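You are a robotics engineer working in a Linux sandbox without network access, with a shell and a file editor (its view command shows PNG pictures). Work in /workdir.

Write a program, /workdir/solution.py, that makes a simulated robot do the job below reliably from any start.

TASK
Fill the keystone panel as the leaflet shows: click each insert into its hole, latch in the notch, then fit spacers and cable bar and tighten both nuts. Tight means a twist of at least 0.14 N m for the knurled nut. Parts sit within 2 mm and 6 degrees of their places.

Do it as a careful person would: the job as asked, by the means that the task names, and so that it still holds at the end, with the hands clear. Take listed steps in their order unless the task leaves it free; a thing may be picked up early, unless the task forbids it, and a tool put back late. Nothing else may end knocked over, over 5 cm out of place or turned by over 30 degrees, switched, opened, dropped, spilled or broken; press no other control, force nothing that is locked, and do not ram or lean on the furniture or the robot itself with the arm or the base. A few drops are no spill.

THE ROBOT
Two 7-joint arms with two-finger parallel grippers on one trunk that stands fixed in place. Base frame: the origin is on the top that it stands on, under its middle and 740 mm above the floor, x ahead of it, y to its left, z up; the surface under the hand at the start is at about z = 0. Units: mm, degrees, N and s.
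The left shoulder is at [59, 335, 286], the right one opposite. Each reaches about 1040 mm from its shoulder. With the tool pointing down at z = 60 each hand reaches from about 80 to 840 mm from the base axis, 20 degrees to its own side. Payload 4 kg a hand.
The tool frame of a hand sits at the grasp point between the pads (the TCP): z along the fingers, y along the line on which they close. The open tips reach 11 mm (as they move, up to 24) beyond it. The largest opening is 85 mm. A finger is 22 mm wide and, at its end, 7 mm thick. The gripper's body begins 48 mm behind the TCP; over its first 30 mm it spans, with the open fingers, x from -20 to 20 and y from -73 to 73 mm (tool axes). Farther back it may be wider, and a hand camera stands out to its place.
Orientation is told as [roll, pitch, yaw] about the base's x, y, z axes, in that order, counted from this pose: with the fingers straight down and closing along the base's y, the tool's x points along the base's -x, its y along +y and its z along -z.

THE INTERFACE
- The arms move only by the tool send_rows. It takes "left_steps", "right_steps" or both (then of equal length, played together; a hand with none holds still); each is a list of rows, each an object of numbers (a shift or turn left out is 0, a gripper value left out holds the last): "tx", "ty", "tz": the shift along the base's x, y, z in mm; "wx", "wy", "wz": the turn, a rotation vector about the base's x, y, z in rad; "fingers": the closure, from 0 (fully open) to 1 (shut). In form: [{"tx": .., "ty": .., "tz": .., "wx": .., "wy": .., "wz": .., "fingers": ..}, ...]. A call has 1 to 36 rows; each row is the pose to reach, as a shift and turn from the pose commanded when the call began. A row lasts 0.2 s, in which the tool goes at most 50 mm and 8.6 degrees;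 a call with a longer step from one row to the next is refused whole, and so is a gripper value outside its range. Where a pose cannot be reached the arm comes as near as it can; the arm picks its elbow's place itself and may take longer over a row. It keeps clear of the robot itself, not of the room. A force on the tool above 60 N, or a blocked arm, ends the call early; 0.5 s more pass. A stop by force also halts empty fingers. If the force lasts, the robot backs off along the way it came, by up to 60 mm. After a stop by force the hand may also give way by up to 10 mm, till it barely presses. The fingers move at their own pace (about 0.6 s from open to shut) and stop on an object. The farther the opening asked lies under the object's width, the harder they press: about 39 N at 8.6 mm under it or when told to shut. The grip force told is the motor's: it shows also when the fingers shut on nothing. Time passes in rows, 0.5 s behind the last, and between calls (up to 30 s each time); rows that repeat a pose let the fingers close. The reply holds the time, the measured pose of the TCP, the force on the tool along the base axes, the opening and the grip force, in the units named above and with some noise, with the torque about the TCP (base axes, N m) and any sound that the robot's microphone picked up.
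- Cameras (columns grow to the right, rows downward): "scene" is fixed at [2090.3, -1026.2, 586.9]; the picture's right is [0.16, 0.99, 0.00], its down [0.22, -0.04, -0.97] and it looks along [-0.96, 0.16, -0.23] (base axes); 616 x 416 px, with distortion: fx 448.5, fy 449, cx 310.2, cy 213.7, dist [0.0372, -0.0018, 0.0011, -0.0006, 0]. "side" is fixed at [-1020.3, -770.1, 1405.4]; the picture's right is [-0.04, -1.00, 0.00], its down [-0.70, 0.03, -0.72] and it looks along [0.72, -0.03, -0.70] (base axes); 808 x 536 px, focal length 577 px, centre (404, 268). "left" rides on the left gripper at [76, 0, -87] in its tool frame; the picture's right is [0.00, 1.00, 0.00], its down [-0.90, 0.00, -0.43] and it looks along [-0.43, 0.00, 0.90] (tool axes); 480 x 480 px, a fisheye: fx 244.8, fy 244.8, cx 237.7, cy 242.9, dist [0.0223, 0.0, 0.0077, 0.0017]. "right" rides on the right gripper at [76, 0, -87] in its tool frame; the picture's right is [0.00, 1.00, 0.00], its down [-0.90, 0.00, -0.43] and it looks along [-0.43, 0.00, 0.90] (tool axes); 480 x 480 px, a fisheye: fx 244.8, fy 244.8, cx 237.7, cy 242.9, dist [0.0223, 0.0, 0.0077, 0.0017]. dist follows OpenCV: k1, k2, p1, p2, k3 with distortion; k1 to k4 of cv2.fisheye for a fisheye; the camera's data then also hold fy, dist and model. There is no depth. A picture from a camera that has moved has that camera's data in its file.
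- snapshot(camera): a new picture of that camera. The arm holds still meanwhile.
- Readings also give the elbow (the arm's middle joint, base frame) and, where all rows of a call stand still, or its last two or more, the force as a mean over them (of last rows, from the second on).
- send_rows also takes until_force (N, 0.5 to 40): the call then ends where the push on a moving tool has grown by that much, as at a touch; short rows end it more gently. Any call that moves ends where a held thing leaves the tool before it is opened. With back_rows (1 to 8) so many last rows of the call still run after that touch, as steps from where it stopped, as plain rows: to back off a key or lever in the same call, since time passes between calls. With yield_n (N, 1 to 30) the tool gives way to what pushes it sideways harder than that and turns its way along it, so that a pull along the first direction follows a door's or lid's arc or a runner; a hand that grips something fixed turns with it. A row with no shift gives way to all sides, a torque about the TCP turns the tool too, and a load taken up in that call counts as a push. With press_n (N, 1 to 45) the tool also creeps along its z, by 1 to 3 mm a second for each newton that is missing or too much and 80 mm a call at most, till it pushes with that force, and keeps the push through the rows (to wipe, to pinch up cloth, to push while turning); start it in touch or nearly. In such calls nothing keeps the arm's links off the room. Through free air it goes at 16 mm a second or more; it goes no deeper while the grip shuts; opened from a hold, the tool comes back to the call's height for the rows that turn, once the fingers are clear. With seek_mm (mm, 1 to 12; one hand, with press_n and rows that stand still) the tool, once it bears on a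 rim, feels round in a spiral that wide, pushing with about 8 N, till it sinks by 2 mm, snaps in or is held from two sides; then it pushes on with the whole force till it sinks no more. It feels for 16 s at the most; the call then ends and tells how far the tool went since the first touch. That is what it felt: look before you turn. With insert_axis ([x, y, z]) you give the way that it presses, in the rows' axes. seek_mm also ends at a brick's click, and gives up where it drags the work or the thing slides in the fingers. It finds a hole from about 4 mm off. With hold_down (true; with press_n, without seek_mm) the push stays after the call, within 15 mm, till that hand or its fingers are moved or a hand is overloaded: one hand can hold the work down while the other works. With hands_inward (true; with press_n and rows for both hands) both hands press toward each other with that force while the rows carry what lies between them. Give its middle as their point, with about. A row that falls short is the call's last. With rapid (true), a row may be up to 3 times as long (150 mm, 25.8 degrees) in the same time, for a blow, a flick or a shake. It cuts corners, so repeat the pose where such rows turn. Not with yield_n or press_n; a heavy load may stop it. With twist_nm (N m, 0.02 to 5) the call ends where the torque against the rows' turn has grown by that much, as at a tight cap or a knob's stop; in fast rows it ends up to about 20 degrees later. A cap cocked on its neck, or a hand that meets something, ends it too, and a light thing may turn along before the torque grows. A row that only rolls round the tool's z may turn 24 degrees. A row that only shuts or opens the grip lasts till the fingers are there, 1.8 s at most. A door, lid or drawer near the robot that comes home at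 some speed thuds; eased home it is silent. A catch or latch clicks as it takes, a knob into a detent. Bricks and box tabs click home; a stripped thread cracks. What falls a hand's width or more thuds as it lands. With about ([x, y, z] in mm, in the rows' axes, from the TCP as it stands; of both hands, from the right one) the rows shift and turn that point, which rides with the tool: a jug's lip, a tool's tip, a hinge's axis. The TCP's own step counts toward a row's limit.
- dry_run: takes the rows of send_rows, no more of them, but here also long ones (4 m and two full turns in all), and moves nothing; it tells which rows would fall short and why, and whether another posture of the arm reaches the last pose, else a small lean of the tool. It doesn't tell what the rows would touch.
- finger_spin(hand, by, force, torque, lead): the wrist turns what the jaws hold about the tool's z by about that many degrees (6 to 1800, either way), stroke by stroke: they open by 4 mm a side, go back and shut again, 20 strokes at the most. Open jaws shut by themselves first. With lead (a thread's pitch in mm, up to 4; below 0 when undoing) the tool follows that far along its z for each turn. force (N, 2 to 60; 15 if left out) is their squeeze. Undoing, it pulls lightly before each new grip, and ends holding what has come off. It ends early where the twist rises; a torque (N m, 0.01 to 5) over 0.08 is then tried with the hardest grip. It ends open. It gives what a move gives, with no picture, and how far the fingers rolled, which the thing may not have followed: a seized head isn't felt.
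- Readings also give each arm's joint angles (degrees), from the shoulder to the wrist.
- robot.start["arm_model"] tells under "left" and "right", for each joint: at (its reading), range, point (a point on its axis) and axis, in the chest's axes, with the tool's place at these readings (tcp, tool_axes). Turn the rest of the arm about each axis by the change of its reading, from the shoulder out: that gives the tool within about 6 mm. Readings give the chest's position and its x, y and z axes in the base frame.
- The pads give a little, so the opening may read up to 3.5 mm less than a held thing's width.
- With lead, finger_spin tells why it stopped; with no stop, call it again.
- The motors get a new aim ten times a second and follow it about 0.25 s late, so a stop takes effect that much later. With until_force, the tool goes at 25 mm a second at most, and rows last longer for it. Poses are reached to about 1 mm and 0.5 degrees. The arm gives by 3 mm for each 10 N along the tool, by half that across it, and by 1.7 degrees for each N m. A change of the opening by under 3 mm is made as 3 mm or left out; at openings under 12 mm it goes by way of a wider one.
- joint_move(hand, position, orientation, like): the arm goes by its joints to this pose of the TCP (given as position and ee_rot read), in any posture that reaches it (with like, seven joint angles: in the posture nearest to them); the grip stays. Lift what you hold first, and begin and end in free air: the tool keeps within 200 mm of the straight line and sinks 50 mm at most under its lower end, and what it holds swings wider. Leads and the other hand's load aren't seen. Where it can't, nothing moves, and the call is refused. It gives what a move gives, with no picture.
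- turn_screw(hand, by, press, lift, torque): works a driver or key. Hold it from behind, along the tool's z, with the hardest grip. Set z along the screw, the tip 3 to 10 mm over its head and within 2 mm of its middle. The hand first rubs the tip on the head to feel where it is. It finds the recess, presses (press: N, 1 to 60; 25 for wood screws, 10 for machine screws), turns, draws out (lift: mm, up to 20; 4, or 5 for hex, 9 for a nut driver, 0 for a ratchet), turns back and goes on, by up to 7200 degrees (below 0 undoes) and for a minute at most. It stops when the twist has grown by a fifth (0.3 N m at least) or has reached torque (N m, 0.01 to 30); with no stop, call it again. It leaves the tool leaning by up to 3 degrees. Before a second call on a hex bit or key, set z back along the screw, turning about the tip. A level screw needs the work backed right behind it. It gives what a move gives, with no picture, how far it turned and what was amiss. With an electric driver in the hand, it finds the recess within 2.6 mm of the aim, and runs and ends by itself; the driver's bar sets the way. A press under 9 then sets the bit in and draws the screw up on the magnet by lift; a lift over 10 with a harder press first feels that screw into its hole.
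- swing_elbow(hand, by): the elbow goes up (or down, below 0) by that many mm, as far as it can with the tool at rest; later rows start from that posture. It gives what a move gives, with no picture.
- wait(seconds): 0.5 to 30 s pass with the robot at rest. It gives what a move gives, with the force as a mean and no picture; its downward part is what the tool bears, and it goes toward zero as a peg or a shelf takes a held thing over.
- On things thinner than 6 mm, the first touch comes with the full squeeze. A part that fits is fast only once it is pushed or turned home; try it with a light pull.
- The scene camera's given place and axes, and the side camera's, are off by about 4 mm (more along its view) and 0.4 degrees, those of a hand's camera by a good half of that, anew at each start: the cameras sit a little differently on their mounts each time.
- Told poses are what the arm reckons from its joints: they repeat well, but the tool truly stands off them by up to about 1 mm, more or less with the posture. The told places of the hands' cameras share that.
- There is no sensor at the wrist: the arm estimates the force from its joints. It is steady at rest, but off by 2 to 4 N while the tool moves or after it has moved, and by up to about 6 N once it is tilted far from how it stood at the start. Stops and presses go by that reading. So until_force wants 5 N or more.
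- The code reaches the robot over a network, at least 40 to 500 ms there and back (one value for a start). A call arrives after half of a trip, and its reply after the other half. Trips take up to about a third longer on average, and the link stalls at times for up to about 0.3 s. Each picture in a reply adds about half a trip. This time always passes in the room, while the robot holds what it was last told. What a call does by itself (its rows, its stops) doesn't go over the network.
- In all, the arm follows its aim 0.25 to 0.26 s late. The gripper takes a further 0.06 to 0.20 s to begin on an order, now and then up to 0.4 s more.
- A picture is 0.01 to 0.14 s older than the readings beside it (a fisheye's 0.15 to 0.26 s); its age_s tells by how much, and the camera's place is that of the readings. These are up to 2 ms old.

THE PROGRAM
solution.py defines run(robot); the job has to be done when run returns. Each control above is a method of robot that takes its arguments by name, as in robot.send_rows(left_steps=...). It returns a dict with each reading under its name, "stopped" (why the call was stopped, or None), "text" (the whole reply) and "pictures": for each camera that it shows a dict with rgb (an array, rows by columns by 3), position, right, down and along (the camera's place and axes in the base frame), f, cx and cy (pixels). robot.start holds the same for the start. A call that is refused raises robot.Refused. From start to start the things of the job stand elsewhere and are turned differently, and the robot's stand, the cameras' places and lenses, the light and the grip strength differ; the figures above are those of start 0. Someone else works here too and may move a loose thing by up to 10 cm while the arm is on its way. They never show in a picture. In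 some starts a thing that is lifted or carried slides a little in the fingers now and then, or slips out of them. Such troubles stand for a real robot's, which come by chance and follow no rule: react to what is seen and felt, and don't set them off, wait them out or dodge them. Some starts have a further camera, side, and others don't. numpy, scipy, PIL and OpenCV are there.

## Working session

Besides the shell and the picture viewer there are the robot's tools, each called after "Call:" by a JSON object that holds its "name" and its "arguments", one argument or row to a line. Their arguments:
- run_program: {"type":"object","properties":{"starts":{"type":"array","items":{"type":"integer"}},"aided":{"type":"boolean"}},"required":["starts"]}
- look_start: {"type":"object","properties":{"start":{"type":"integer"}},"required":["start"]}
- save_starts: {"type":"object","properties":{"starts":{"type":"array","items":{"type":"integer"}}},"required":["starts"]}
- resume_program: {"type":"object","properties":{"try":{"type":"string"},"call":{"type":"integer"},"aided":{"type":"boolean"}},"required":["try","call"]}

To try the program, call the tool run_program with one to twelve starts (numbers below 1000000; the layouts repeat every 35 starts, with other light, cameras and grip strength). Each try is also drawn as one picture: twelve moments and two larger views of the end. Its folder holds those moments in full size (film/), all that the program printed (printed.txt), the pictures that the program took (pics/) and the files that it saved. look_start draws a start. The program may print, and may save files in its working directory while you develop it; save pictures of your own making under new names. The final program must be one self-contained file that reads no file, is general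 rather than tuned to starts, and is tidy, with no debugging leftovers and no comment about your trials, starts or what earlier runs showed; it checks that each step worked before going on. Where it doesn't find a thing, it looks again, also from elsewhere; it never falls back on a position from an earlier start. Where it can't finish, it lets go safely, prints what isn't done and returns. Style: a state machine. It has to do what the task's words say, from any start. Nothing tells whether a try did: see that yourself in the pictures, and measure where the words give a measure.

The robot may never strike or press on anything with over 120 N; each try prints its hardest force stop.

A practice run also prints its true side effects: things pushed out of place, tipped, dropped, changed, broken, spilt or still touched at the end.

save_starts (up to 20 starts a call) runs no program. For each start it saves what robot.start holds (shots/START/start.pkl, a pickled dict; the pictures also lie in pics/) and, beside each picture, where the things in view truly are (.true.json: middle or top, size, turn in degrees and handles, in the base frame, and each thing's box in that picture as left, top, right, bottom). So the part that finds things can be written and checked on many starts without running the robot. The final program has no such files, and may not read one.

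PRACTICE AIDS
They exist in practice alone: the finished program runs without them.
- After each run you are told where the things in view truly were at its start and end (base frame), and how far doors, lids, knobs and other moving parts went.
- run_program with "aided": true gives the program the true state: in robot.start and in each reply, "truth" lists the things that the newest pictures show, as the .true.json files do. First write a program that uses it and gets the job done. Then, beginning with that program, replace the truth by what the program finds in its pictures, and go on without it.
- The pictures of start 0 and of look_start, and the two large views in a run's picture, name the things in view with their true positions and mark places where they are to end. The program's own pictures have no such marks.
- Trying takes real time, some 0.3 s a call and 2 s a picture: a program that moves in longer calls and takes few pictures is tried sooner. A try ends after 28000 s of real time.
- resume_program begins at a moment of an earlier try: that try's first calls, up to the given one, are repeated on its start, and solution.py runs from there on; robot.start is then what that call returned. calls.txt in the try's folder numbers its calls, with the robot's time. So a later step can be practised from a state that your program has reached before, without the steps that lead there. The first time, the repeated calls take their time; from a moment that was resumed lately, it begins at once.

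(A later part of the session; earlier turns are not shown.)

```bash
cd /workdir && cat src/00_geometry.py src/10_fixture.py src/50_plan.py
```

```text
"""Fills the keystone panel: eight inserts, two spacers, the cable bar and two knurled nuts.

Units are mm, degrees and N. The panel frame has its origin on the table under the middle of the row
of holes, x along the row from hole 1 to hole 8 and y away from the notches. A hand's stance is
(x, y, z, yaw, tilt): its fingers always close horizontally, and a positive tilt turns its camera upward.
"""
import itertools
from dataclasses import dataclass, field, replace
from enum import Enum, auto

import cv2
import numpy as np
from scipy.spatial.transform import Rotation


# ---------------------------------------------------------------- geometry

UP = np.array([0.0, 0.0, 1.0])


def wrap(angle):
    return (angle + 180.0) % 360.0 - 180.0


def unit(vectors):
    vectors = np.asarray(vectors, float)
    return vectors / np.maximum(np.linalg.norm(vectors, axis=-1, keepdims=True), 1e-9)


def dot(a, b):
    return np.sum(a * b, axis=-1)


def angle_between(a, b):
    return np.degrees(np.arccos(np.clip(dot(unit(a), unit(b)), -1, 1)))


def heading(vectors):
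    return np.degrees(np.arctan2(vectors[..., 1], vectors[..., 0]))


def turn(x=0.0, y=0.0, z=0.0):
    """The rotation about x, then y, then z."""
    return Rotation.from_euler("xyz", [x, y, z], degrees=True).as_matrix()


def grid(*axes):
    """All combinations of the given values, one to a row."""
    return np.stack(np.meshgrid(*axes, indexing="ij"), -1).reshape(-1, len(axes)).astype(float)


class Pose:
    """A rigid placement: the columns of R are its axes and p is its origin."""

    def __init__(self, R=np.eye(3), p=(0, 0, 0)):
        self.R, self.p = np.asarray(R, float), np.asarray(p, float)

    def __call__(self, points):
        return np.asarray(points, float) @ self.R.T + self.p

    def __matmul__(self, other):
        return Pose(self.R @ other.R, self(other.p))

    @property
    def inverse(self):
        return Pose(self.R.T, -self.R.T @ self.p)

    @property
    def yaw(self):
        return heading(self.R[:, 0])

    def nudged(self, step, pivot=(0, 0, 0)):
        """Shifted by step[:3] and turned about a point of its own by step[3:], both in the outer axes."""
        R = Rotation.from_rotvec(np.radians(step[3:])).as_matrix() @ self.R
        return Pose(R, self(pivot) + step[:3] - R @ pivot)

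    def angle_to(self, other):
        return np.degrees(Rotation.from_matrix(self.R @ other.R.T).magnitude())


class Box:
    """A box given by its spans along the axes of a frame."""

    def __init__(self, xs, ys, zs, frame=Pose()):
        low, high = np.sort([xs, ys, zs]).T
        self.pose, self.half = frame @ Pose(p=(low + high) / 2), (high - low) / 2

    def placed(self, frame):
        return Box(*zip(-self.half, self.half), frame @ self.pose)

    def corners(self):
        return self.pose(grid((-1, 1), (-1, 1), (-1, 1)) * self.half)

    def pieces(self, size):
        """The corners of pieces that are no larger than the size."""
        counts = np.ceil(2 * self.half / size).astype(int)
        cells = grid(*map(range, counts))[:, None] + grid((0, 1), (0, 1), (0, 1))
        return self.pose((2 * cells / counts - 1) * self.half)

    def skin(self, spacing):
        """Points all over the surface."""
        points = grid(*[np.linspace(-1, 1, int(np.ceil(2 * h / spacing)) + 1) for h in self.half])
        return self.pose(points[np.abs(points).max(1) == 1] * self.half)


def pillar(x, y, radius, zs):
    """Boxes that make up an upright cylinder."""
    return [Box((-radius, radius), (-0.27 * radius, 0.27 * radius), zs, Pose(turn(z=yaw), (x, y, 0)))
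            for yaw in range(0, 180, 30)]


class Room:
    """Boxes that the hand has to keep clear of."""

    def __init__(self, boxes):
        self.axes = np.array([box.pose.R for box in boxes], np.float32)
        self.middle = np.array([box.pose.p for box in boxes], np.float32)
        self.half = np.array([box.half for box in boxes], np.float32)
        self.span = np.einsum("kij,kj->ki", np.abs(self.axes), self.half)

    def distance(self, points, limit=30.0):
        """Each point's distance from the nearest box up to the limit, negative inside of one."""
        points = np.asarray(points, np.float32)
        flat = points.reshape(-1, 3)
        result = np.full(len(flat), limit, np.float32)
        low, high = self.middle - self.span - limit, self.middle + self.span + limit
        for k in np.flatnonzero((low < flat.max(0)).all(1) & (high > flat.min(0)).all(1)):
            near = np.flatnonzero(flat[:, 2] < high[k, 2])
            x, y, z = np.abs(self.axes[k].T @ (flat[near] - self.middle[k]).T) - self.half[k][:, None]
            outside = np.sqrt(np.maximum(x, 0) ** 2 + np.maximum(y, 0) ** 2 + np.maximum(z, 0) ** 2)
            result[near] = np.minimum(result[near], outside + np.minimum(np.maximum(np.maximum(x, y), z), 0))
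        return result.reshape(points.shape[:-1])

    def hide(self, eye, points):
        """Which of the points are hidden from the eye."""
        starts = np.einsum("kji,kj->ki", self.axes, eye - self.middle)[:, :, None]
        rates = self.axes.transpose(0, 2, 1) @ (points - eye).T.astype(np.float32)
        rates[rates == 0] = 1e-9
        middle, half = -starts / rates, np.abs(self.half[:, :, None] / rates)
        entry, leaving = (middle - half).max(1), (middle + half).min(1)
        return ((entry < leaving) & (entry < 0.985) & (leaving > 0)).any(0)


# ---------------------------------------------------------------- the work board and what stands round it

BOARD_TOP = 14.0
BOARD_XS, BOARD_YS = (-290, 290), (-38, 162)
PLATE_TOP, FRAME_TOP, STUD_TOP = 16.0, 24.0, 68.0
HOLE_XS = 24.0 * (np.arange(8) - 3.5)
STUD_XS = (-112.0, 112.0)
BAR_REST_TOP = 23.0

MAST = pillar(0, 0, 51, (0, 50)) + [Box((-25, 25), (-25, 25), (50, 92)), Box((-105, 74), (-24, 24), (92, 115)),
                                    Box((-150, 22), (-20, 20), (115, 900))]
PEDESTALS = [box for y in (-330, 330) for box in pillar(60, y, 46, (0, 230))
             + [Box((-5, 60), (y - 35, y + 35), (0, 115)), Box((5, 115), (y - 55, y + 55), (230, 345))]]
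ROBOT_BOXES = MAST + PEDESTALS
TABLE = Box((-2000, 2000), (-2000, 2000), (-100, 0))
LEAFLET = Box((-265, 235), (0, 300), (0, 300), Pose(turn(x=-27), (0, 168, 0)))
HOLDER = [Box((-82, 82), (22.8 * side, 29 * side), (0, 24)) for side in (-1, 1)] \
    + [Box((127.5 * side, 134 * side), (-16, 16), (0, 24)) for side in (-1, 1)] \
    + [Box((65.5 * side, 74.5 * side), (116, 156), (0, BAR_REST_TOP)) for side in (-1, 1)]
PANEL = [Box((-127, 127), (-22, 22), (0, PLATE_TOP)), Box((-100, 100), (-19, 15.2), (0, FRAME_TOP))] \
    + [Box((x - 2.5, x + 2.5), (-2.5, 2.5), (0, STUD_TOP)) for x in STUD_XS]
PEGS = [Box((x - 3, x + 3), (-13, -7), (0, 29)) for x in (190, 245)]
BOARD = Box(BOARD_XS, BOARD_YS, (0, BOARD_TOP))


def fixed_boxes(panel):
    """Everything that stays where it is, in the base frame."""
    return [TABLE] + ROBOT_BOXES + [box.placed(panel) for box in [BOARD, LEAFLET] + HOLDER + PANEL + PEGS]


def ground_height(panel, points):
    """The height of the panel, the board or the table under the points."""
    x, y, _ = np.moveaxis(panel.inverse(points), -1, 0)
    on_board = (BOARD_XS[0] < x) & (x < BOARD_XS[1]) & (BOARD_YS[0] < y) & (y < BOARD_YS[1])
    return np.where((abs(x) < 100) & (abs(y) < 29), FRAME_TOP, BOARD_TOP * on_board)


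def scenery(panel):
    """What may be taken for a part in a picture, as pieces with their paints; None stands for any paint."""
    rim = [Box((x - 0.3, x + 0.3), BOARD_YS, (11, BOARD_TOP)) for x in BOARD_XS] \
        + [Box(BOARD_XS, (y - 0.3, y + 0.3), (11, BOARD_TOP)) for y in BOARD_YS]
    gap = [Box((x - 0.3, x + 0.3), BOARD_YS, (0, 11)) for x in BOARD_XS] \
        + [Box(BOARD_XS, (y - 0.3, y + 0.3), (0, 11)) for y in BOARD_YS]
    sheet = Box((-265, 235), (0, 1), (0, 300), Pose(turn(x=-27), (0, 172, 0)))
    groups = [(HOLDER, ("orange",)), (PANEL + PEGS, ("black", "pale", "metal")), (rim, ("pale", "metal")),
              (gap, ("black",)), ([sheet], None)]
    return [(np.vstack([box.placed(panel).pieces(45) for box in boxes]), paints) for boxes, paints in groups] \
        + [(np.vstack([box.pieces(80) for box in ROBOT_BOXES]), ("black", "pale", "metal"))]


# ---------------------------------------------------------------- planning how to take a part and where to put it

FITTED, UPRIGHT, LYING, UPSIDE_DOWN = range(4)      # how many more moves a part needs
TILTS = (-45, -40, -35, -25, -15, -8, 0, 8, 15, 25, 35, 40, 45, 50, 55, 58)
PAD_HALF_WIDTH, GROUND_MARGIN = 11.0, 1.5
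TIP_POINT = np.array([0, 0, TIP])


@dataclass
class Move:
    """Taking a part up at one stance and letting it go at another."""
    side: str
    pick: np.ndarray
    held: Pose          # the part in the tool frame
    width: float
    opening: float
    outcome: int
    cost: float
    swing: float = 0.0  # how far the tilt changes on the way
    place: np.ndarray = None
    above_pick: np.ndarray = None
    above_place: np.ndarray = None
    way: np.ndarray = None


def closings(kind, pose, step):
    """Yields the yaws at which jaws can close on a part, each with the attitude that they force on it."""
    if kind.is_round:
        level = np.cross(UP, pose.R[:, 2]) if abs(pose.R[2, 2]) < 0.98 else np.array([1.0, 0, 0])
    else:
        level = min(pose.R.T[:2], key=lambda axis: abs(axis[2]))
    for yaw in heading(level) + np.arange(0, 360, step):
        across = turn(z=yaw)[:, 1]
        own = across @ pose.R
        faces = unit([own * [1, 1, 0], own * UP] if kind.is_round else np.diag(own))
        face = pose.R @ max(faces, key=lambda face: face @ own)
        aligning = unit(np.cross(face, across)) * np.radians(angle_between(face, across))
        yield yaw, Rotation.from_rotvec(aligning).as_matrix() @ pose.R


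def swings(kind, yaw, attitude):
    """Yields the changes of tilt after which a held part can be set down, each with how it then rests."""
    ahead, across, _ = -turn(z=yaw).T
    endwise = abs(attitude[:, 2] @ across) > 0.5
    if endwise and kind.is_round:
        yield 0.0, LYING
        return
    axis = attitude[:, 0 if endwise else 2]
    outcomes = [LYING] * 4 if endwise else [UPRIGHT, LYING, UPRIGHT if kind is SPACER_KIND else UPSIDE_DOWN, LYING]
    for quarter, outcome in enumerate(outcomes):
        swing = wrap(np.degrees(np.arctan2(axis @ ahead, axis[2])) - 90 * quarter)
        yield swing, outcome
        if kind is NUT_KIND and outcome == LYING and abs(swing) > 60:
            yield swing - 10 * np.sign(swing), outcome


def width_of(kind, held):
    """How wide a held part is between the pads."""
    across = np.abs(held.R[1])
    return np.hypot(*across[:2]) * kind.size[0] + across[2] * kind.size[2] if kind.is_round else across @ kind.size


class Planner:
    """Finds the moves that bring one part nearer to its seat."""

    def __init__(self, kind, seat, panel, boxes, arm_costs, thorough=False):
        self.kind, self.seat, self.panel, self.arm_costs, self.thorough = kind, seat, panel, arm_costs, thorough
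        self.room, self.hands, self.openings = Room(boxes), {}, {}
        spots = panel(grid(np.arange(-260, 261, 20), (56, 78, 100), [BOARD_TOP]))
        free = Room([box for box in boxes if box.corners()[:, 2].max() > BOARD_TOP + 1]).distance(spots, 45)
        self.spots = spots[free > 25]
        onward = np.min([self.easiest(arm, self.spots + 30 * UP) + self.easiest(arm, seat.p + 40 * UP)
                         for arm in SHOULDERS], axis=0)
        self.spot_costs = ((45 - free[free > 25]) / 14) ** 2 + np.minimum(onward, 8) / 2 \
            + np.linalg.norm(self.spots - seat.p, axis=1) / 120

    def fitting_tilts(self):
        return (0,) if self.kind is NUT_KIND else (0, -7, 7, -13, 13)

    def easiest(self, side, places):
        """The least strain with which an arm holds a part upright over the places."""
        yaws = heading(places - SHOULDERS[side]) + 180
        return np.min([strain(side, stances_with(np.zeros(3), places, yaws, tilt)) for tilt in self.fitting_tilts()], 0)

    def opening_at(self, side, stance, width, least=0.0):
        """The widest opening with which the hand can come down to the stance and close there, or None."""
        key = (side, *stance.round(1), round(width), round(least))
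        if key not in self.openings:
            clear = (gap for gap in max(width, least) + np.array([12, 7]) if self.is_clear(side, stance, gap))
            self.openings[key] = next(clear, None) if self.is_clear(side, stance, width) else None
        return self.openings[key]

    def hand(self, side, gap):
        key = side, round(gap)
        self.hands[key] = self.hands.get(key) or Hand(*key)
        return self.hands[key]

    def is_clear(self, side, stance, gap):
        clearance = self.hand(side, gap).clearance(self.room, raised(stance, np.array([0, 3, 15, 35])))
        return np.all(clearance > [0.5, 1.5, 1.5, 1.5])

    def moves(self, pose, outcomes, sides=SHOULDERS):
        """Yields moves with one of the outcomes for a part with that pose, the best first.

        Each has a clear way, and leaves the part where a move with a better outcome can follow.
        """
        for move in self.candidates(pose, outcomes, sides):
            tool, top = tool_pose(move.pick), self.kind.box(pose).corners()[:, 2].max()
            move.above_pick = raised(move.pick, max(top - tool(TIP_POINT)[2], 5) + 18)
            move.above_place = raised(move.place, 30 + (self.kind.mouth - self.seat.p[2]) * (move.outcome == FITTED))
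            hand = Hand(move.side, move.width, [self.kind.box(move.held)])
            move.way = next(ways(hand, self.room, move.above_pick, move.above_place), None)
            if move.way is None: log('no way', move.side, move.outcome, level=2)  # dev
            if move.way is not None and (move.outcome == FITTED or next(
                    self.moves(tool_pose(move.place) @ move.held, [move.outcome - 1]), None)):
                yield move

    def candidates(self, pose, outcomes, sides):
        if FITTED in outcomes:
            yield from itertools.islice(self.fitting_moves(pose, sides), 8)
        grips = [grip for outcome in set(outcomes) - {FITTED} if self.kind is not BAR_KIND
                 for grip in itertools.islice(self.grips(pose, outcome, sides), 8)]
        for grip in sorted(grips, key=lambda grip: grip.cost + 5 * grip.outcome):
            yield from self.with_places(grip)[:3]

    def fitting_moves(self, pose, sides=SHOULDERS):
        """Yields the moves that take an upright part to its seat, the best first."""
        kind, axis = self.kind, pose.R[:, 2]
        if (abs(axis[2]) if kind is SPACER_KIND else axis[2]) < np.cos(np.radians(10)):
            return
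        pose = about_middle(kind, turn(z=self.seat.yaw if kind.is_round else pose.yaw), pose(kind.middle))
        turns = np.arange(0, 360, 15) if kind.is_round else (0, 180)
        twists = turns if kind.is_round or kind is BAR_KIND else [0]
        own, twist, tilt = grid(turns, twists, self.fitting_tilts()).T
        tips = np.multiply.outer(np.maximum(kind.tips, ground_height(self.panel, pose.p) + GROUND_MARGIN - pose.p[2])
                                 + PAD_HALF_WIDTH * np.abs(np.sin(np.radians(tilt))), UP)
        picks = stances_with(TIP_POINT, pose(tips), pose.yaw + own, tilt)
        places = stances_with(TIP_POINT, self.seat(tips), self.seat.yaw + own + twist, tilt)
        costs = np.array([strain(side, picks) + strain(side, places) + self.arm_costs[side]
                          + np.abs(winding(side, picks) - winding(side, places)) / 90 + (tilt / 8) ** 2
                          + np.abs(winding(side, places)) / 180 for side in SHOULDERS])
        for side, k, cost in by_cost(costs, sides):
            opening = self.opening_at(side, picks[k], kind.size[1])
            if opening and self.opening_at(side, places[k], kind.size[1]):
                spun = Pose(turn(z=-twist[k]))
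                yield Move(side, picks[k], tool_pose(picks[k]).inverse @ pose @ spun, kind.size[1], opening, FITTED,
                           cost, place=places[k])

    def grips(self, pose, outcome, sides=SHOULDERS):
        """Yields the ways to take a part so that it can be set down with that outcome, roughly the best first."""
        kind, middle = self.kind, pose(self.kind.middle)
        step, tilts, count = (7.5, range(-45, 59, 5), 2500) if self.thorough else (15, TILTS, 200)
        options = [(attitude, yaw, tilt, swing, pose.angle_to(Pose(attitude)))
                   for yaw, attitude in closings(kind, pose, step)
                   for swing, result in swings(kind, yaw, attitude) if result == outcome
                   for tilt in tilts if TILTS[0] - 1 <= tilt + swing <= TILTS[-1] + 1]
        if not options:
            return
        yaw, tilt, swing, skew = np.array([option[1:] for option in options]).T
        stances = stances_with(TIP_POINT - 5 * UP, middle, yaw, tilt)
        costs = np.array([strain(side, stances) + self.arm_costs[side] + (skew / 9) ** 2
                          + (tilt / 60) ** 2 + ((tilt + swing) / 60) ** 2 for side in SHOULDERS])
        for side, k, cost in itertools.islice(by_cost(costs, sides), count):
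            aligned = about_middle(kind, options[k][0], middle)
            span = 2 * np.abs((pose(kind.shape.points) - middle) @ turn(z=yaw[k])[:, 1]).max()
            width = width_of(kind, tool_pose(stances[k]).inverse @ aligned)
            for pick, hold in self.finger_places(side, aligned, stances[k], swing[k], width, max(span - 3, width)):
                opening = self.opening_at(side, pick, width, span - 3)
                if opening:
                    yield Move(side, pick, tool_pose(pick).inverse @ aligned, width, opening, outcome,
                               cost + 8 * max(0.55 - hold, 0), swing[k])
                    break

    def finger_places(self, side, pose, stance, swing, width, span):
        """The best few stances of that yaw and tilt, each with the share of a part that the pads cover."""
        kind, axes, middle, hand = self.kind, tool_axes(stance), pose(self.kind.middle), self.hand(side, span + 7)
        if hand.clearance(self.room, stance, 9) < -16:
            return []
        core = (pose(kind.core()) - middle) @ axes
        tips = grid(np.arange(-12, 12.1, 1.5), [0], np.arange(-10, 20, 0.75))
        later = tool_axes(stance + [0, 0, 0, 0, swing])
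        hold = np.mean((np.abs(core[:, 0] - tips[:, None, 0]) < PAD_HALF_WIDTH - 1) & (core[:, 2] < tips[:, None, 2]), 1)
        room_later = tips @ later[2] - PAD_HALF_WIDTH * abs(later[2, 0]) + drop(kind, later @ axes.T @ pose.R)
        tips, hold = (values[(hold > 0.2) & (room_later > GROUND_MARGIN)] for values in (tips, hold))
        if not len(tips):
            return []
        edges = [(x, y, 0) for x in (-11, -4, 4, 11) for y in (width / 2, span / 2 + 10.5)] \
            + [(x, y, z) for x in (-11, 11) for y in (width / 2, span / 2 + 17) for z in (-9, -15, -22)]
        edges = np.vstack([edges, np.multiply(edges, (1, -1, 1))])
        clear = self.room.distance(middle + (tips[:, None] + edges) @ axes.T, 4).min(1)
        stances = stances_with(TIP_POINT, middle + tips @ axes.T, *stance[3:])
        order = np.argsort(-hold * (1 + 0.08 * clear - 0.005 * np.abs(tips[:, 0])))
        order = order[((clear > GROUND_MARGIN) & np.isfinite(strain(side, stances)))[order]]
        if self.thorough and len(order):
            order = order[::len(order) // 24 + 1]
            order = order[hand.clearance(self.room, stances[order], 2) > 1]
        return [(stances[k], hold[k]) for k in order[::len(order) // 3 + 1]]

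    def with_places(self, grip):
        """The grip with places on the board from which the part can go on, the best first."""
        side, tilt, moves = grip.side, grip.pick[4] + grip.swing, []
        height = drop(self.kind, tool_axes(np.array([0, 0, 0, 0, tilt])) @ grip.held.R)
        for yaw in self.panel.yaw + np.arange(0, 360, 15):
            places = stances_with(grip.held(self.kind.middle), self.spots + height * UP, yaw, tilt)
            costs = self.spot_costs + strain(side, places) + np.abs(winding(side, places) - winding(side, grip.pick)) / 150
            clear = (k for k in np.argsort(costs)[:8] if np.isfinite(costs[k])
                     and self.opening_at(side, places[k], grip.width) == grip.width + 12)
            for k in itertools.islice(clear, 1):
                pose = tool_pose(places[k]) @ grip.held
                onward = next(self.fitting_moves(pose) if grip.outcome == UPRIGHT else self.grips(pose, grip.outcome - 1),
                              None)
                if onward:
                    moves.append(replace(grip, place=places[k], cost=grip.cost + costs[k] + onward.cost))
        return sorted(moves, key=lambda move: move.cost)


def by_cost(costs, sides):
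    """Yields side, index and cost for the finite costs of those sides; they come in one row for each arm."""
    costs = np.where([[side in sides] for side in SHOULDERS], costs, np.inf)
    for flat in np.argsort(costs, axis=None)[:np.isfinite(costs).sum()]:
        row, k = divmod(flat, costs.shape[1])
        yield list(SHOULDERS)[row], k, costs[row, k]
```

```bash
cd /workdir && cat src/22_fitting.py src/26_parts.py src/28_survey.py; cat dev/tail.py; cat dev/brief.py; cat dev/load.py
```

```text
# ---------------------------------------------------------------- fitting shapes to pictures

class Evidence:
    """For each edge point of a posed shape: how much the picture looks like that edge, at steps across it."""

    def __init__(self, view, shape, pose, reach, screens, pivot=(0, 0, 0)):
        eye = view.camera.p
        points, across, paints, weights = shape.outline(pose, eye)
        pixels = view.project(points)
        keep = view.shows(pixels)
        if screens is not None:
            keep &= ~screens.hide(eye, points)
        points, across, paints, pixels = points[keep], across[keep], paints[:, keep], pixels[keep]
        self.weights, self.offsets = weights[keep], np.arange(-reach, reach + 0.1, 0.5)

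        rates = (view.project(points[:, None] + 0.1 * np.eye(3)) - pixels[:, None]) * 10
        along = np.einsum("nij,ni->nj", rates, np.cross(across, points - eye))
        normals = unit(along[:, ::-1] * [1, -1])
        gradients = dot(rates, normals[:, None])
        sign = np.sign(dot(gradients, across))[:, None]
        normals, gradients = normals * sign, gradients * sign
        self.by_pose = np.hstack([gradients, np.radians(np.cross(points - pose(pivot), gradients))])
        self.by_mount = -np.hstack([gradients @ view.tool.R,
                                    np.radians(np.cross(points - eye, gradients)) @ view.tool.R])

        lines = pixels[:, None] + normals[:, None] * np.arange(-reach - 2, reach + 2.1, 0.5)[:, None]
        rgb = pick(view.rgb, lines).astype(np.float32)
        before, after = (rgb[:, 1:-7] + rgb[:, 0:-8]) / 2, (rgb[:, 7:-1] + rgb[:, 8:]) / 2
        slope = np.linalg.norm(rgb[:, 5:-3] + rgb[:, 6:-2] - rgb[:, 3:-5] - rgb[:, 2:-6], axis=-1) / 3
        contrast = slope / (rgb[:, 4:-4].mean(-1) + 30)
        crest = slope / (cv2.dilate(slope, np.ones((1, 7))) + 1e-3) if len(slope) else slope
        self.profiles = contrast ** 2 / (contrast ** 2 + 0.07 ** 2) * crest ** 6 * view.shows(lines[:, 4:-4])
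        for own, other, colours in zip(paints, paints[::-1], (view.colours(before), view.colours(after))):
            for paint in np.unique(paints[paints != ""]):
                self.profiles[own == paint] *= 0.25 + 0.75 * likeness(colours[own == paint], paint) ** 0.5
                outside = (own == "") & (other == paint) & (paint != "mirror")
                self.profiles[outside] *= 1 - 0.7 * likeness(colours[outside], paint)

    def support(self):
        """How well each edge point is borne out where it is."""
        return (self.profiles * np.exp(-0.5 * (self.offsets / 0.9) ** 2)).max(1, initial=0)


def settle(evidence, rates, spreads, strayed, blurs):
    """The step that draws the edge points onto the edges, held back by how far each figure is expected to stray."""
    profiles, weights = np.vstack([e.profiles for e in evidence]), np.concatenate([e.weights for e in evidence])
    offsets, step, stiffness = evidence[0].offsets, np.zeros(len(spreads)), np.diag(1 / spreads ** 2)
    for blur in blurs:
        pulls = profiles * np.exp(-0.5 * ((offsets - (rates @ step)[:, None]) / blur) ** 2)
        mass = pulls.sum(1)
        trust = weights * mass / (mass + 0.5) / (1 + blur ** 2)
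        aims = pulls @ offsets / (mass + 1e-9)
        step = np.linalg.solve((rates.T * trust) @ rates + stiffness, rates.T @ (trust * aims) - stiffness @ strayed)
    return step


def fit(views, shape, pose, spreads, reaches=(7, 4, 3), screens=None, pivot=(0, 0, 0), axes=np.eye(3),
        mount_spreads=None):
    """Moves the shape onto its edges in the views; spreads tell how far it may be off along and about the axes.

    With mount_spreads their camera's mount is fitted too.
    """
    spreads = np.r_[spreads, () if mount_spreads is None else mount_spreads]
    strayed, axes = np.zeros(len(spreads)), np.kron(np.eye(2), axes)
    for reach in reaches:
        evidence = [Evidence(view, shape, pose, reach, screens, pivot) for view in views]
        rates = np.vstack([np.hstack([e.by_pose @ axes, e.by_mount]) for e in evidence])[:, :len(spreads)]
        step = settle(evidence, rates, spreads, strayed, np.geomspace(reach / 2, 0.8, 10))
        pose, strayed = pose.nudged(axes @ step[:6], pivot), strayed + step
        for view in views if mount_spreads is not None else ():
            view.mount = view.mount.nudged(step[6:])
    return pose


def edge_support(views, shape, pose, screens=None):
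    """The share of the shape's edges that the views bear out, and how many edge points are in sight."""
    evidence = [Evidence(view, shape, pose, 2, screens) for view in views]
    total = sum(e.weights.sum() for e in evidence)
    return sum(e.weights @ e.support() for e in evidence) / max(total, 1), total


# ---------------------------------------------------------------- telling how a part lies

class Patch:
    """A square of a view round a point, seen straight on, with the gains of a shape's paints."""

    def __init__(self, view, shape, point, size, step):
        self.shape, self.eye, self.point, self.step = shape, view.camera.p, point, step
        sight = unit(point - self.eye)
        right = unit(np.cross(view.camera.R[:, 1], sight))
        self.axes = np.array([np.cross(sight, right), right])
        steps = np.arange(-(size // (2 * step)), size // (2 * step) + 1) * step
        points = point + grid(steps, steps).reshape(len(steps), -1, 2) @ self.axes
        self.rays = unit(points - self.eye)
        self.gains, _ = view.gains(points, shape.palette)

    def paints(self, pose, border=0):
        rays = self.rays[border:len(self.rays) - border, border:len(self.rays) - border]
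        faces = self.shape.cast(pose.inverse(self.eye), rays.reshape(-1, 3) @ pose.R)[1]
        return self.shape.paints_at(pose)[faces].reshape(rays.shape[:2])

    def gain(self, pose):
        """The summed gain of the posed shape, and the area that it covers."""
        paints = self.paints(pose)
        return (sum(gain[paints == paint].sum() for paint, gain in self.gains.items()) * self.step ** 2,
                np.sum(paints != "") * self.step ** 2)

    def shifted_gains(self, pose, shifts, border):
        """The summed gain of the posed shape for each of the shifts."""
        paints = self.paints(pose, border)
        total = sum(cv2.matchTemplate(gain.astype(np.float32), np.float32(paints == paint), cv2.TM_CCORR)
                    for paint, gain in self.gains.items())
        return pick(total, np.clip(border + shifts @ self.axes[::-1].T / self.step, 0, 2 * border)) * self.step ** 2


def attitudes(kind, leaning):
    """The ways that a part can rest on level ground, or lean on something."""
    if kind.is_round:
        tilts = (25, 65, 115, 150) if leaning else (0, 46, 90, 180) if kind is NUT_KIND else (0, 90)
        return [turn(y=tilt, z=yaw) for tilt in tilts for yaw in (range(0, 360, 20) if tilt % 180 else [0])]
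    if leaning:
        lies = [(tilt, roll) for tilt in (25, 58, 122, 155) for roll in (0, 90, 180, 270)] \
            + [(90, roll) for roll in range(30, 360, 30) if roll % 90]
    else:
        lies = [(0, 0), (180, 0), (90, 0), (90, 90), (90, 180), (90, 270)]
    return [turn(y=tilt, z=yaw) @ turn(z=roll) for tilt, roll in lies for yaw in range(0, 360, 20)]


def drop(kind, attitude):
    """How high a part's middle is above its lowest point."""
    return -((kind.shape.points - kind.middle) @ attitude[2]).min()


def about_middle(kind, attitude, middle):
    return Pose(attitude, middle - attitude @ kind.middle)


@dataclass
class Sighting:
    pose: Pose
    score: float
    edges: float
    fill: float
    lead: float = np.inf


def first_guesses(views, kind, spot, panel, leaning, count):
    """The poses near the spot in which the part's colours best match the views."""
    step, border = 1.6, 9
    size = np.linalg.norm(kind.size) + 2 * border * step
    patches = [Patch(view, kind.shape, spot, size, step) for view in views]
    places = spot + grid(np.arange(-12, 12.1, 1.5), np.arange(-12, 12.1, 1.5), [0])
    levels = sorted(set(ground_height(panel, spot + grid((-16, 0, 16), (-16, 0, 16), [0]))))
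    if leaning:
        levels = np.unique(np.r_[levels, levels[0] + 4])
    guesses = []
    for attitude in attitudes(kind, leaning):
        middles = np.vstack([places * [1, 1, 0] + UP * (level + drop(kind, attitude)) for level in levels])
        pose = about_middle(kind, attitude, spot)
        gains = sum(patch.shifted_gains(pose, middles - spot, border) for patch in patches)
        guesses.append((gains.max(), about_middle(kind, attitude, middles[gains.argmax()])))
    chosen = []
    for _, pose in sorted(guesses, key=lambda guess: -guess[0]):
        if len(chosen) < count and all(difference(kind, pose, other) > 28 for other in chosen):
            chosen.append(pose)
    return chosen


def difference(kind, a, b):
    """The angle between two poses of a part, apart from what its symmetry hides."""
    if not kind.is_round:
        return a.angle_to(b)
    angle = angle_between(a.R[:, 2], b.R[:, 2])
    return min(angle, 180 - angle) if kind is SPACER_KIND else angle


def patches_of(views, kind, pose):
    size = np.linalg.norm(kind.size) + 12
    return [Patch(view, kind.shape, pose(kind.middle), size, max(0.8, size / 120)) for view in views]


def judge(views, kind, pose, patches, screens):
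    gain, area = np.sum([patch.gain(pose) for patch in patches], axis=0)
    edges, _ = edge_support(views, kind.shape, pose, screens)
    return Sighting(pose, gain / len(views) + 600 * edges, edges, gain / max(area, 1))


def fit_part(views, kind, pose, spreads, reaches=(7, 4, 3), screens=None, axes=np.eye(3)):
    return fit(views, kind.shape, pose, spreads, reaches, screens, kind.middle, axes)


def refitted(views, kind, pose, spreads, screens):
    pose = fit_part(views, kind, pose, spreads, screens=screens)
    return judge(views, kind, pose, patches_of(views, kind, pose), screens)


RESTING, FREE = (4, 4, 0.6, 1.5, 1.5, 15), (4, 4, 4, 15, 15, 15)


def identify(views, kind, spot, panel, screens=None, roughly=False):
    """How a part near the spot lies, and by what score that leads the next best reading of the views."""
    sightings = []
    for leaning in (False, True):
        poses = first_guesses(views, kind, spot, panel, leaning, 2 if roughly else 6)
        if not leaning:
            patches = patches_of(views, kind, poses[0])
        for pose in poses:
            pose = fit_part(views, kind, pose, FREE if leaning else RESTING, (4, 3) if roughly else (7, 4, 3), screens)
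            sightings.append(judge(views, kind, pose, patches, screens))
            sightings[-1].score += 0 if leaning else 25
        if roughly:
            break
        best = max(sightings, key=lambda sighting: sighting.score)
        freed = fit_part(views, kind, best.pose, FREE, screens=screens)
        sightings.append(judge(views, kind, freed, patches, screens))
        if freed.angle_to(best.pose) < 7 and best.edges > 0.33 and best.fill > 0.3:
            break
    best = max(sightings, key=lambda sighting: sighting.score)
    rivals = [other.score for other in sightings if difference(kind, best.pose, other.pose) > 25]
    return replace(best, lead=best.score - max(rivals, default=0))


# ---------------------------------------------------------------- finding the parts

def paint_maps(views, panel, places, paints, heights):
    """For each paint: how strongly the views agree that it stands over each of the places."""
    ground, maps = ground_height(panel, places)[..., None] * UP, {}
    for height in heights:
        points = places + ground + height * UP
        sums, weights = {paint: 0.0 for paint in paints}, 0.05
        for view in views:
            offsets = view.camera.p - points
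            weight = np.clip(2.2 - np.hypot(offsets[..., 0], offsets[..., 1]) / offsets[..., 2] * 1.5, 0, 1)
            near = weight > 0
            if near.any():
                gains, seen = view.gains(points[near], paints)
                weight[near] *= seen
                weights = weights + weight
                for paint in paints:
                    spread = np.zeros(weight.shape)
                    spread[near] = gains[paint]
                    sums[paint] = sums[paint] + spread * weight
        for paint in paints:
            blurred = cv2.GaussianBlur((sums[paint] - 0.05) / weights, (0, 0), 1.5)
            maps[paint] = np.maximum(maps.get(paint, -np.inf), blurred)
    return maps


def peaks(strength, places, count):
    """The places of the highest peaks, at least 20 mm apart."""
    strength, found = strength.copy(), []
    while len(found) < count and strength.max() > 0.1:
        found.append(places.reshape(-1, 3)[strength.argmax()])
        strength[np.linalg.norm(places - found[-1], axis=-1) < 20] = -np.inf
    return found


SURVEY_STEP = 2.5


def survey_places(panel):
    xs, ys = np.arange(-480, 481, SURVEY_STEP), np.arange(-250, 200, SURVEY_STEP)
    return panel(grid(xs, ys, [0]).reshape(len(xs), -1, 3))


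def views_of(views, spot, count):
    """The views that show the spot best."""
    views = [view for view in views if view.shows(view.project(spot + grid((-12, 12), (-12, 12), [0]))).all()]
    return sorted(views, key=lambda view: np.linalg.norm((view.camera.p - spot) * [1.5, 1.5, 1]))[:count]


def find_bar(views, panel, screens):
    """The cable bar's pose, or None."""
    places = survey_places(panel)
    strength = np.maximum(paint_maps(views, panel, places, ["pale"], (6, 15))["pale"], -0.3).astype(np.float32)
    steps = np.arange(-50, 51) * SURVEY_STEP
    offsets, matches = grid(steps, steps, [0]).reshape(len(steps), -1, 3), {}
    for yaw in range(-90, 90, 2):
        along, across, _ = np.abs(np.moveaxis(offsets @ turn(z=yaw), -1, 0))
        strip = np.float32((along < 122) & (across < 7))
        match = cv2.filter2D(strength, -1, strip / strip.sum())
        matches[match.max()] = yaw, places.reshape(-1, 3)[match.argmax()]
    yaw, place = matches[max(matches)]
    sightings = []
    for height in (BAR_REST_TOP, ground_height(panel, place)):
        pose = Pose(panel.R @ turn(z=yaw), place + UP * height)
        near = views_of(views, pose.p, 5)
        if near:
            pose = fit_part(near, BAR_KIND, pose, (8, 8, 1, 0.5, 0.5, 3), (9, 6, 4, 3), screens)
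            sightings.append(judge(near, BAR_KIND, pose, patches_of(near, BAR_KIND, pose), screens))
    best = max(sightings, key=lambda sighting: sighting.score, default=None)
    return best.pose if best and best.edges > 0.25 else None


def find_small_parts(views, panel, kinds, screens, disproved):
    """A pose or None for each of the kinds. Pairs of kind and place that a close look has disproved come last."""
    places = survey_places(panel)
    paints = {kind.paint for kind in kinds}
    maps = paint_maps(views, panel, places, paints - {"pale"}, [12]) \
        | paint_maps(views, panel, places, paints & {"pale"}, (8, 15, 28))
    claims = []
    for kind in set(kinds):
        count = sum(other.paint == kind.paint for other in kinds) + {"pale": 3, "black": 2}.get(kind.paint, 0)
        for place in peaks(maps[kind.paint], places, count):
            spot = place + UP * (ground_height(panel, place) + 10)
            near = views_of(views, spot, 4)
            if near:
                sighting = identify(near, kind, spot, panel, screens, roughly=True)
                sighting.score -= 1000 * sum(other is kind and np.linalg.norm(sighting.pose(kind.middle) - where) < 15
                                             for other, where in disproved)
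                claims.append((kind, sighting))
    poses, taken = [None] * len(kinds), []
    for kind, sighting in sorted(claims, key=lambda claim: -claim[1].score):
        middle = sighting.pose(kind.middle)
        vacant = [k for k, other in enumerate(kinds) if other is kind and poses[k] is None]
        log('claim', kind.name, panel.inverse(middle).round(), round(sighting.score), round(sighting.edges, 2), round(sighting.fill, 2), level=2)  # dev
        if vacant and sighting.fill > 0.1 and all(np.linalg.norm((middle - other)[:2]) > 15 for other in taken):
            poses[vacant[0]] = sighting.pose
            taken.append(middle)
    return poses


import time as _time
LEVEL = 1
_LOG = open('log.txt', 'w')
np.set_printoptions(precision=2, suppress=True, linewidth=220)
_JOB = [None]
def log(*a, level=1):
    print('   ', *a, file=_LOG, flush=True)
_print = print
def print(*a, **k):
    if 'file' not in k: _print('!!', *a, file=_LOG, flush=True)
    _print(*a, **k)
class Counted:
    def __init__(self, robot):
        self.robot, self.calls, self.pics, self.truth, self.clock = robot, 0, 0, {}, 0
    def __getattr__(self, name):
        f = getattr(self.robot, name)
        if name in ('start', 'Refused'): return f
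        def g(**k):
            self.calls += 1
            if self.calls > 2600: raise SystemError('too many calls')
            r = f(**k)
            self.clock = r.get('clock', self.clock)
            if name == 'snapshot':
                self.pics += 1
                t = r.get('truth'); self.truth = (t['things'] if isinstance(t, dict) else t) or []
            return r
        return g
def trace(job, state):
    r = job.robot
    print(f"{state.name} {job.part.kind.name if job.part else ''} call {r.calls} pic {r.pics} t {r.clock} cpu {_time.process_time():.0f} {job.arm.side} J{job.arm.reading('joint angles').round().astype(int)}", file=_LOG, flush=True)
def true_one(job, p):
    ts = [t for t in job.robot.truth or [] if job.part.kind.name.split()[-1] in t['name']]
    if not ts: return ''
    t = min(ts, key=lambda t: np.linalg.norm(t['centre'] - p))
    return f" err {(p - t['centre']).round(1)} true tilt {t['tilt']} yaw {t['yaw']}"
def sighting_text(job, s):
    m = s.pose(job.part.kind.middle)
    return f"{job.panel.inverse(m).round(1)} tilt {angle_between(s.pose.R[:, 2], UP):.0f} yaw {s.pose.yaw:.0f} e {s.edges:.2f} f {s.fill:.2f} lead {s.lead:.0f}" + true_one(job, m)
def move_text(m):
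    return f"{m.side} out {m.outcome} pick {m.pick.round()} place {m.place.round()} w {m.width:.0f} o {m.opening:.0f} c {m.cost:.1f}"
def held_text(job, view, pose):
    h, old = view.tool.inverse @ pose, job.move.held
    return f"d {h.p - old.p} rot {np.degrees(Rotation.from_matrix(h.R @ old.R.T).as_rotvec())} e {np.array(edge_support([view], job.part.kind.shape, pose, job.screens(job.part)))}" + true_one(job, pose(job.part.kind.middle))
def run(robot):
    job = Job(Counted(robot))
    job.run()
    _print(f'calls {job.robot.calls} pics {job.robot.pics} t {job.robot.clock} cpu {_time.process_time():.0f}')
"""python dev/brief.py RUN : the unusual lines of each try's log"""
import glob,sys,re,os
for d in sorted(glob.glob(f'/workdir/runs/{sys.argv[1]}*'),key=lambda s:int(s.split('start')[1])):
    L=open(d+'/log.txt').read().splitlines();s=int(d.split('start')[1]);state='';out=[];dry=0;n={}
    for i,l in enumerate(L):
        if l[:1].isupper(): state=l;n[l.split()[0]]=n.get(l.split()[0],0)+1
        w=l.split()
        if not w: continue
        if w[0]=='dry': dry+=1
        if l.startswith('!!') and 'is filled' not in l or w[0] in('sought','pressed','straightened'): out.append(f'  {i+1}: {" ".join(state.split()[:6])[:40]} | {l.strip()[:150]}')
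    print(f'start {s} (layout {s%35}) {"OK" if any("is filled" in l for l in L) else "FAILED"} dry {dry} surveys {n.get("SURVEY")} picks {n.get("PICK")} changes {sum("change to" in l for l in L)} |',' '.join(state.split()[-20:]).split('call')[-1].split('J[')[0])
    print('\n'.join(out[:int(sys.argv[2]) if len(sys.argv)>2 else 8]),end='\n' if out else '')
import pickle,glob,time,sys,os,numpy as np,cv2
def source(pat='0123'):
    return ''.join(open(f).read() for f in sorted(glob.glob('/workdir/src/*.py')) if os.path.basename(f)[0] in pat)
LEVEL=1
def log(*a,level=1):
    if level<=LEVEL: print(*a)
exec(compile(source('0123456789'),'solution','exec'))
def mkview(d,mount=CAMERA_MOUNT):
    pic=dict(rgb=cv2.imdecode(d['rgb'],1),f=d['focal'][0],fy=d['focal'][1],cx=d['centre'][0],cy=d['centre'][1],dist=d['bend'][:4][::-1])
    v=View(pic,Pose(d['R'],d['p']),mount,d['gap']);v.info=d;v.tag=d['tag'];return v
def load(run):
    D=pickle.load(open(run+'/data.pkl','rb'))
    pn=[t for t in D['things'] if t['name']=='keystone panel'][0]
    return [mkview(d) for d in D['views']],D['things'],Pose(turn(z=pn['yaw']),[*pn['centre'][:2],0])
RUNS=sorted(glob.glob('/workdir/runs/015_start*'),key=lambda s:int(s.split('start')[1]))
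def sheet(ims,n,name='m'):
    h=max(i.shape[0] for i in ims);w=max(i.shape[1] for i in ims)
    ims=[np.pad(i if i.ndim==3 else np.dstack([i]*3),((0,h-i.shape[0]+2),(0,w-i.shape[1]+2),(0,0))) for i in ims]
    while len(ims)%n: ims.append(np.zeros_like(ims[0]))
    cv2.imwrite(f'/workdir/pics/{name}.png',np.vstack([np.hstack(ims[i:i+n]) for i in range(0,len(ims),n)])[...,::-1].astype(np.uint8))
def label(im,t,c=(255,255,0),y=12):
    im=np.ascontiguousarray(im);cv2.putText(im,str(t),(2,y),0,.4,c,1,cv2.LINE_AA);return im
def crop(v,target,mm=70,n=140):
    a=unit(target-v.camera.p);r=unit(v.camera.R[:,0]-a*(v.camera.R[:,0]@a));d=np.cross(a,r)
    s=(np.arange(n)-n/2)*mm/n
    uv=v.project(target+s[None,:,None]*r+s[:,None,None]*d).astype(np.float32)
    return cv2.remap(v.rgb,uv[...,0],uv[...,1],cv2.INTER_CUBIC)
np.set_printoptions(precision=2,suppress=True,linewidth=200)
def loadc(run):
    V,T,P=load(run);c=pickle.load(open('/workdir/dev/cal.pkl','rb'))[run]
    m,q=Pose(c[0],c[1]),Pose(c[2],c[3])
    for v in V: v.mount=m;v.balanced(q)
    return V,T,q
def overlay(v,shape,pose,target=None,mm=60,n=180,screens=None,dots=True):
    target=pose(shape.points.mean(0)) if target is None else target
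    im=crop(v,target,mm,n);eye=v.camera.p
    a=unit(target-eye);r=unit(v.camera.R[:,0]-a*(v.camera.R[:,0]@a));d=np.cross(a,r);L=np.linalg.norm(target-eye)
    pts,_,_,w=shape.outline(pose,eye);q=pts-eye;q=q*(L/(q@a))[:,None]
    uv=np.c_[q@r,q@d]*n/mm+n/2
    for (x,y),ww in zip(uv,w):
        if dots: cv2.circle(im,(int(x*16),int(y*16)),10,(0,255,255) if ww>.5 else (255,0,255),-1,cv2.LINE_AA,4)
    return im
```

```bash
cd /workdir && ls runs | tail -30; python dev/brief.py 019 3 | cut -c1-220; cat dev/t_plan.py
```

```text
014_start49
015_start100
015_start104
015_start74
015_start76
015_start77
015_start80
015_start84
015_start86
015_start90
015_start92
015_start94
015_start95
016_start74
017_start2
017_start21
017_start9
018_start21
019_start10
019_start12
019_start14
019_start16
019_start21
019_start22
019_start24
019_start25
019_start28
019_start30
019_start5
019_start7
start 5 (layout 5) OK dry 0 surveys 1 picks 24 changes 1 |  828 pic 176 t 1465.6 cpu 49 left 
  2: PREPARE call 0 pic 0 t | straightened [-15.2  18.8   0.7  74.5   0.   86.5 110.7]
start 7 (layout 7) OK dry 0 surveys 1 picks 24 changes 0 |  819 pic 172 t 1326.8 cpu 56 right 
  127: CLICK coax coupler call 244 pic | sought 6.4 [0.02 0.56] stopped in row 3 (right hand): it sank and bears again, or is held from two sides; the commanded pose is now the measured one
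  160: ALIGN orange jack call 321 pic | !! ALIGN: the orange jack slid in the fingers
start 10 (layout 10) OK dry 0 surveys 1 picks 23 changes 0 |  780 pic 163 t 1263.6 cpu 44 right 
  224: CLICK purple jack call 475 pic | sought 4.1 [-0.05 -0.41] None
start 12 (layout 12) FAILED dry 0 surveys 11 picks 25 changes 0 |  959 pic 246 t 1147.7 cpu 98 right 
  76: PICK green jack call 155 pic | !! PICK: the fingers did not close on the green jack as planned
  146: PICK blanking insert call 287 pic | !! PICK: the blanking insert has moved
  305: PICK blanking insert call 606 pic | !! PICK: the blanking insert has moved
start 14 (layout 14) FAILED dry 6 surveys 41 picks 10 changes 7 |  658 pic 133 t 1177.3 cpu 117 left 
  37: LOCATE purple jack call 59 pic | !! LOCATE: row 1 steps farther than a row can; nothing moved
  40: SURVEY purple jack call 70 pic | straightened [ -16.3   18.9   -0.7   74.4    0.3   86.6 -109.5]
  72: PLAN purple jack call 114 pic | !! PLAN: the right arm has no clear way
start 16 (layout 16) OK dry 0 surveys 1 picks 25 changes 0 |  823 pic 173 t 1375.2 cpu 51 right 
  309: SLIP_ON spacer call 645 pic 136 | sought 51.4 [-1.6  -1.57] stopped in row 3 (right hand): it sank and bears again, or is held from two sides; the commanded pose is now the measured on
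start 21 (layout 21) OK dry 0 surveys 2 picks 23 changes 0 |  821 pic 175 t 1401.8 cpu 51 right 
  2: PREPARE call 0 pic 0 t | straightened [-15.6  19.    0.1  74.2   0.1  86.8 110.7]
  205: LOCATE purple jack call 428 pic | !! LOCATE: the purple jack is not where it was last seen
  286: CLICK blanking insert call 604 pic | sought 7.3 [-0.03 -0.33] stopped in row 3 (right hand): it sank and bears again, or is held from two sides; the commanded pose is now the measured one
start 22 (layout 22) OK dry 0 surveys 2 picks 28 changes 0 |  943 pic 196 t 1489.3 cpu 63 right 
  387: SET_DOWN nut call 841 pic 172 | !! SET_DOWN: the right arm was stopped: stopped in row 7 (right hand): the held thing left the tool; the commanded pose is now the measured one
start 24 (layout 24) FAILED dry 0 surveys 4 picks 24 changes 10 |  972 pic 213 t 1249.0 cpu 82 left 
  81: PLAN green jack call 203 pic | !! PLAN: the right arm has no clear way
  228: ALIGN red jack call 500 pic | !! ALIGN: the right arm was stopped: stopped in row 4 (right hand): the held thing left the tool; the commanded pose is now the measured one
  231: SURVEY red jack call 505 pic | straightened [ -15.3   19.1    1.    74.2   -0.4   86.9 -109. ]
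start 25 (layout 25) FAILED dry 0 surveys 20 picks 17 changes 4 |  792 pic 174 t 1153.5 cpu 89 right 
  78: SET_DOWN blue jack call 162 pic | !! SET_DOWN: the right arm was stopped: stopped in row 16 (right hand): the held thing left the tool; the commanded pose is now the measured one
  112: SET_DOWN blue jack call 217 pic | !! SET_DOWN: the right arm was stopped: stopped in row 6 (right hand): the held thing left the tool; the commanded pose is now the measured one
  193: SET_DOWN green jack call 380 pic | !! SET_DOWN: the right arm was stopped: stopped in row 19 (right hand): the held thing left the tool; the commanded pose is now the measured one
start 28 (layout 28) OK dry 0 surveys 1 picks 27 changes 0 |  869 pic 178 t 1471.7 cpu 55 right 
start 30 (layout 30) FAILED dry 54 surveys 33 picks 19 changes 4 |  842 pic 159 t 1061.1 cpu 58 right 
  215: LOCATE purple jack call 487 pic | straightened [-18.5  19.1  -4.1  74.3   1.5  86.7  56.1]
  305: PLAN spacer call 689 pic 149 | !! PLAN: the left arm has no clear way
  308: SURVEY spacer call 692 pic 149 | !! SURVEY: the left arm has no clear way
import json
exec(open('/workdir/dev/load.py').read())
def layout(s):
    th={}
    for f in glob.glob(f'/workdir/shots/{s}/pics/*.true.json'):
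        for t in json.load(open(f))['things']: th[(t['name'],tuple(t['centre']))]=t
    T=list(th.values());b=[t for t in T if t['name']=='panel work board'][0]
    P=Pose(turn(z=b['yaw']),[*b['centre'][:2],0])@Pose(p=(0,-62,0))
    by=lambda n:[t for t in T if t['name']==n]
    jacks=by('panel jack');up=[t for t in jacks if np.linalg.norm(P.inverse(t['centre'])[:2]-[-140,74])<3];rest=[t for t in jacks if t not in up]
    np.random.seed(s);np.random.shuffle(rest);rest+=[None]*5
    order=[rest[0],rest[1],up[0],by('coax coupler')[0],rest[2],rest[3],rest[4],by('blanking insert')[0]]+by('bar spacer')+by('cable bar')+by('knurled nut')
    kinds=INSERT_KINDS+[SPACER_KIND]*2+[BAR_KIND]+[NUT_KIND]*2
    seats=[(x,0,15) for x in HOLE_XS]+[(x,0,16) for x in STUD_XS]+[(0,0,56)]+[(x,0,62) for x in STUD_XS]
    out=[]
    for k,t,seat in zip(kinds,order,seats):
        if t is None: continue
        if t['tilt']==0: R=turn(z=t['yaw'])
        elif k.is_round: R=turn(y=t['tilt'],z=t['yaw']+(78 if t['tilt']<60 and t['yaw']<0 else -95))
        else: R=turn(y=t['tilt'],z=t['yaw']+(-10 if t['tilt']>100 else -172))@turn(z=180)
        if t['tilt']==180 and not k.is_round: R=turn(z=t['yaw'])@turn(x=180)
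        c=np.array(t['centre'],float)
        if t['tilt'] in(0,90,92,180) and k is not BAR_KIND and not(t['tilt']==90 and 13<c[2]<19): c[2]=ground_height(P,c)+drop(k,R)
        out.append([k,about_middle(k,R,c),P@Pose(p=seat)])
    return P,out
if __name__=='__main__':
  for s in eval(sys.argv[1]):
    P,parts=layout(s);side='right';o=f'{s}:';t0=time.time();n=0
    for part in parts:
        k,pose,seat=part;o+=f' {k.name[:3]}'
        boxes=fixed_boxes(P)+[q[0].box(q[1],0.5 if q[1] is q[2] else 2) for q in parts if q is not part]
        rest=4
        for i in range(5):
            t1=time.time();ac={"right": 0.0, "left": 8.0} if side == "right" else {"right": 2.0, "left": 1.5}
            m=next(Planner(k,seat,P,boxes,ac).moves(pose,range(rest)),None)
            if m is None: o+='T';m=next(Planner(k,seat,P,boxes,ac,True).moves(pose,range(4)),None)
            if time.time()-t1>4: o+=f'<{time.time()-t1:.0f}s>'
            if m is None: o+=f'[NONE {P.inverse(pose(k.middle)).round()}]';break
            n+=1;side=m.side;rest=m.outcome
            o+=f"[{'L' if side=='left' else ''}{m.outcome}"+(f" {m.pick[4]:.0f}>{m.place[4]:.0f}" if m.outcome or m.pick[4] else '')+(f' c{m.cost:.0f}' if m.cost>(8 if m.outcome else 3) else '')+']'
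            pose=tool_pose(m.place)@m.held
            if m.outcome==0: break
            if k is NUT_KIND and m.outcome==LYING:
                R=turn(y=90,z=heading(pose.R[:,2]));pose=about_middle(k,R,pose(k.middle)*[1,1,0]+UP*(14+drop(k,R)))
        part[1]=seat
    print(o.replace('[0]',''),n,f'{time.time()-t0:.0f}s',flush=True)
```

```bash
cd /workdir && d=$(ls -d runs/019*start14); ls $d; head -30 $d/log.txt | cut -c1-260; grep -n -i "refus\|farther" $d/calls.txt | head; head -5 $d/calls.txt | cut -c1-300
```

```text
calls.txt
film
film.png
log.txt
pics
printed.txt
solution.py
PREPARE  call 0 pic 0 t 0 cpu 0 right J[ -29   18   15   86   -5   76 -135]
FIND_PANEL  call 4 pic 0 t 8.5 cpu 0 right J[ -29   18   15   83   -5   80 -136]
    panel [ 227.88 -294.67   -0.01] -44.9 (np.float64(0.597090777159248), np.float64(388.0))
SURVEY  call 8 pic 1 t 18.3 cpu 2 right J[-10  17 -38  88  10  79  61]
    calibrated right 7 [ 225.87 -296.94   -0.2 ] -45.03 [-0.77 -0.57 -3.17] (np.float64(0.6552430518238505), np.float64(2342.0))
    claim purple jack [-85. -60.   9.] 1434 0.53 1.31
    claim red jack [237. -65.   9.] 1364 0.51 1.25
    claim green jack [-279.  -64.   10.] 1249 0.52 1.14
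    claim blue jack [284. -74.   9.] 1137 0.51 0.98
    claim orange jack [-211.  145.   23.] 1118 0.5 0.98
    claim blanking insert [-154.  139.   22.] 1086 0.65 1.26
    claim yellow jack [-140.   73.   31.] 972 0.53 1.06
    claim coax coupler [28. 74. 31.] 888 0.5 1.11
    claim nut [303.  77.   8.] 866 0.7 1.29
    claim nut [77. 74. 22.] 849 0.66 1.31
    claim spacer [144. -95.  20.] 803 0.52 1.09
    claim spacer [275. -36.  34.] 722 0.58 0.85
    claim coax coupler [-155.  142.   18.] 376 0.18 0.53
    claim coax coupler [277. -36.  31.] 332 0.17 0.42
    claim nut [-157.  142.   21.] 281 0.12 0.56
    claim nut [26. 74. 22.] 276 0.21 0.42
    claim coax coupler [ 143. -101.   17.] 234 0.17 0.21
    claim spacer [27. 78. 34.] 231 0.21 0.2
    claim nut [273. -36.  23.] 226 0.22 0.27
    claim coax coupler [292.  78.  12.] 200 0.15 0.15
    claim spacer [295.  68.   7.] 155 0.26 -0.05
    claim spacer [-154.  144.   20.] 114 0.15 -0.01
    claim nut [ 144. -102.    9.] 112 0.14 0.0
    claim coax coupler [80. 74. 31.] 82 0.14 -0.06
    claim spacer [76. 73. 34.] 49 0.1 -0.09
1 1.3 s send_rows
2 3.3 s send_rows
3 3.8 s dry_run
4 8.5 s send_rows
5 8.9 s dry_run
```

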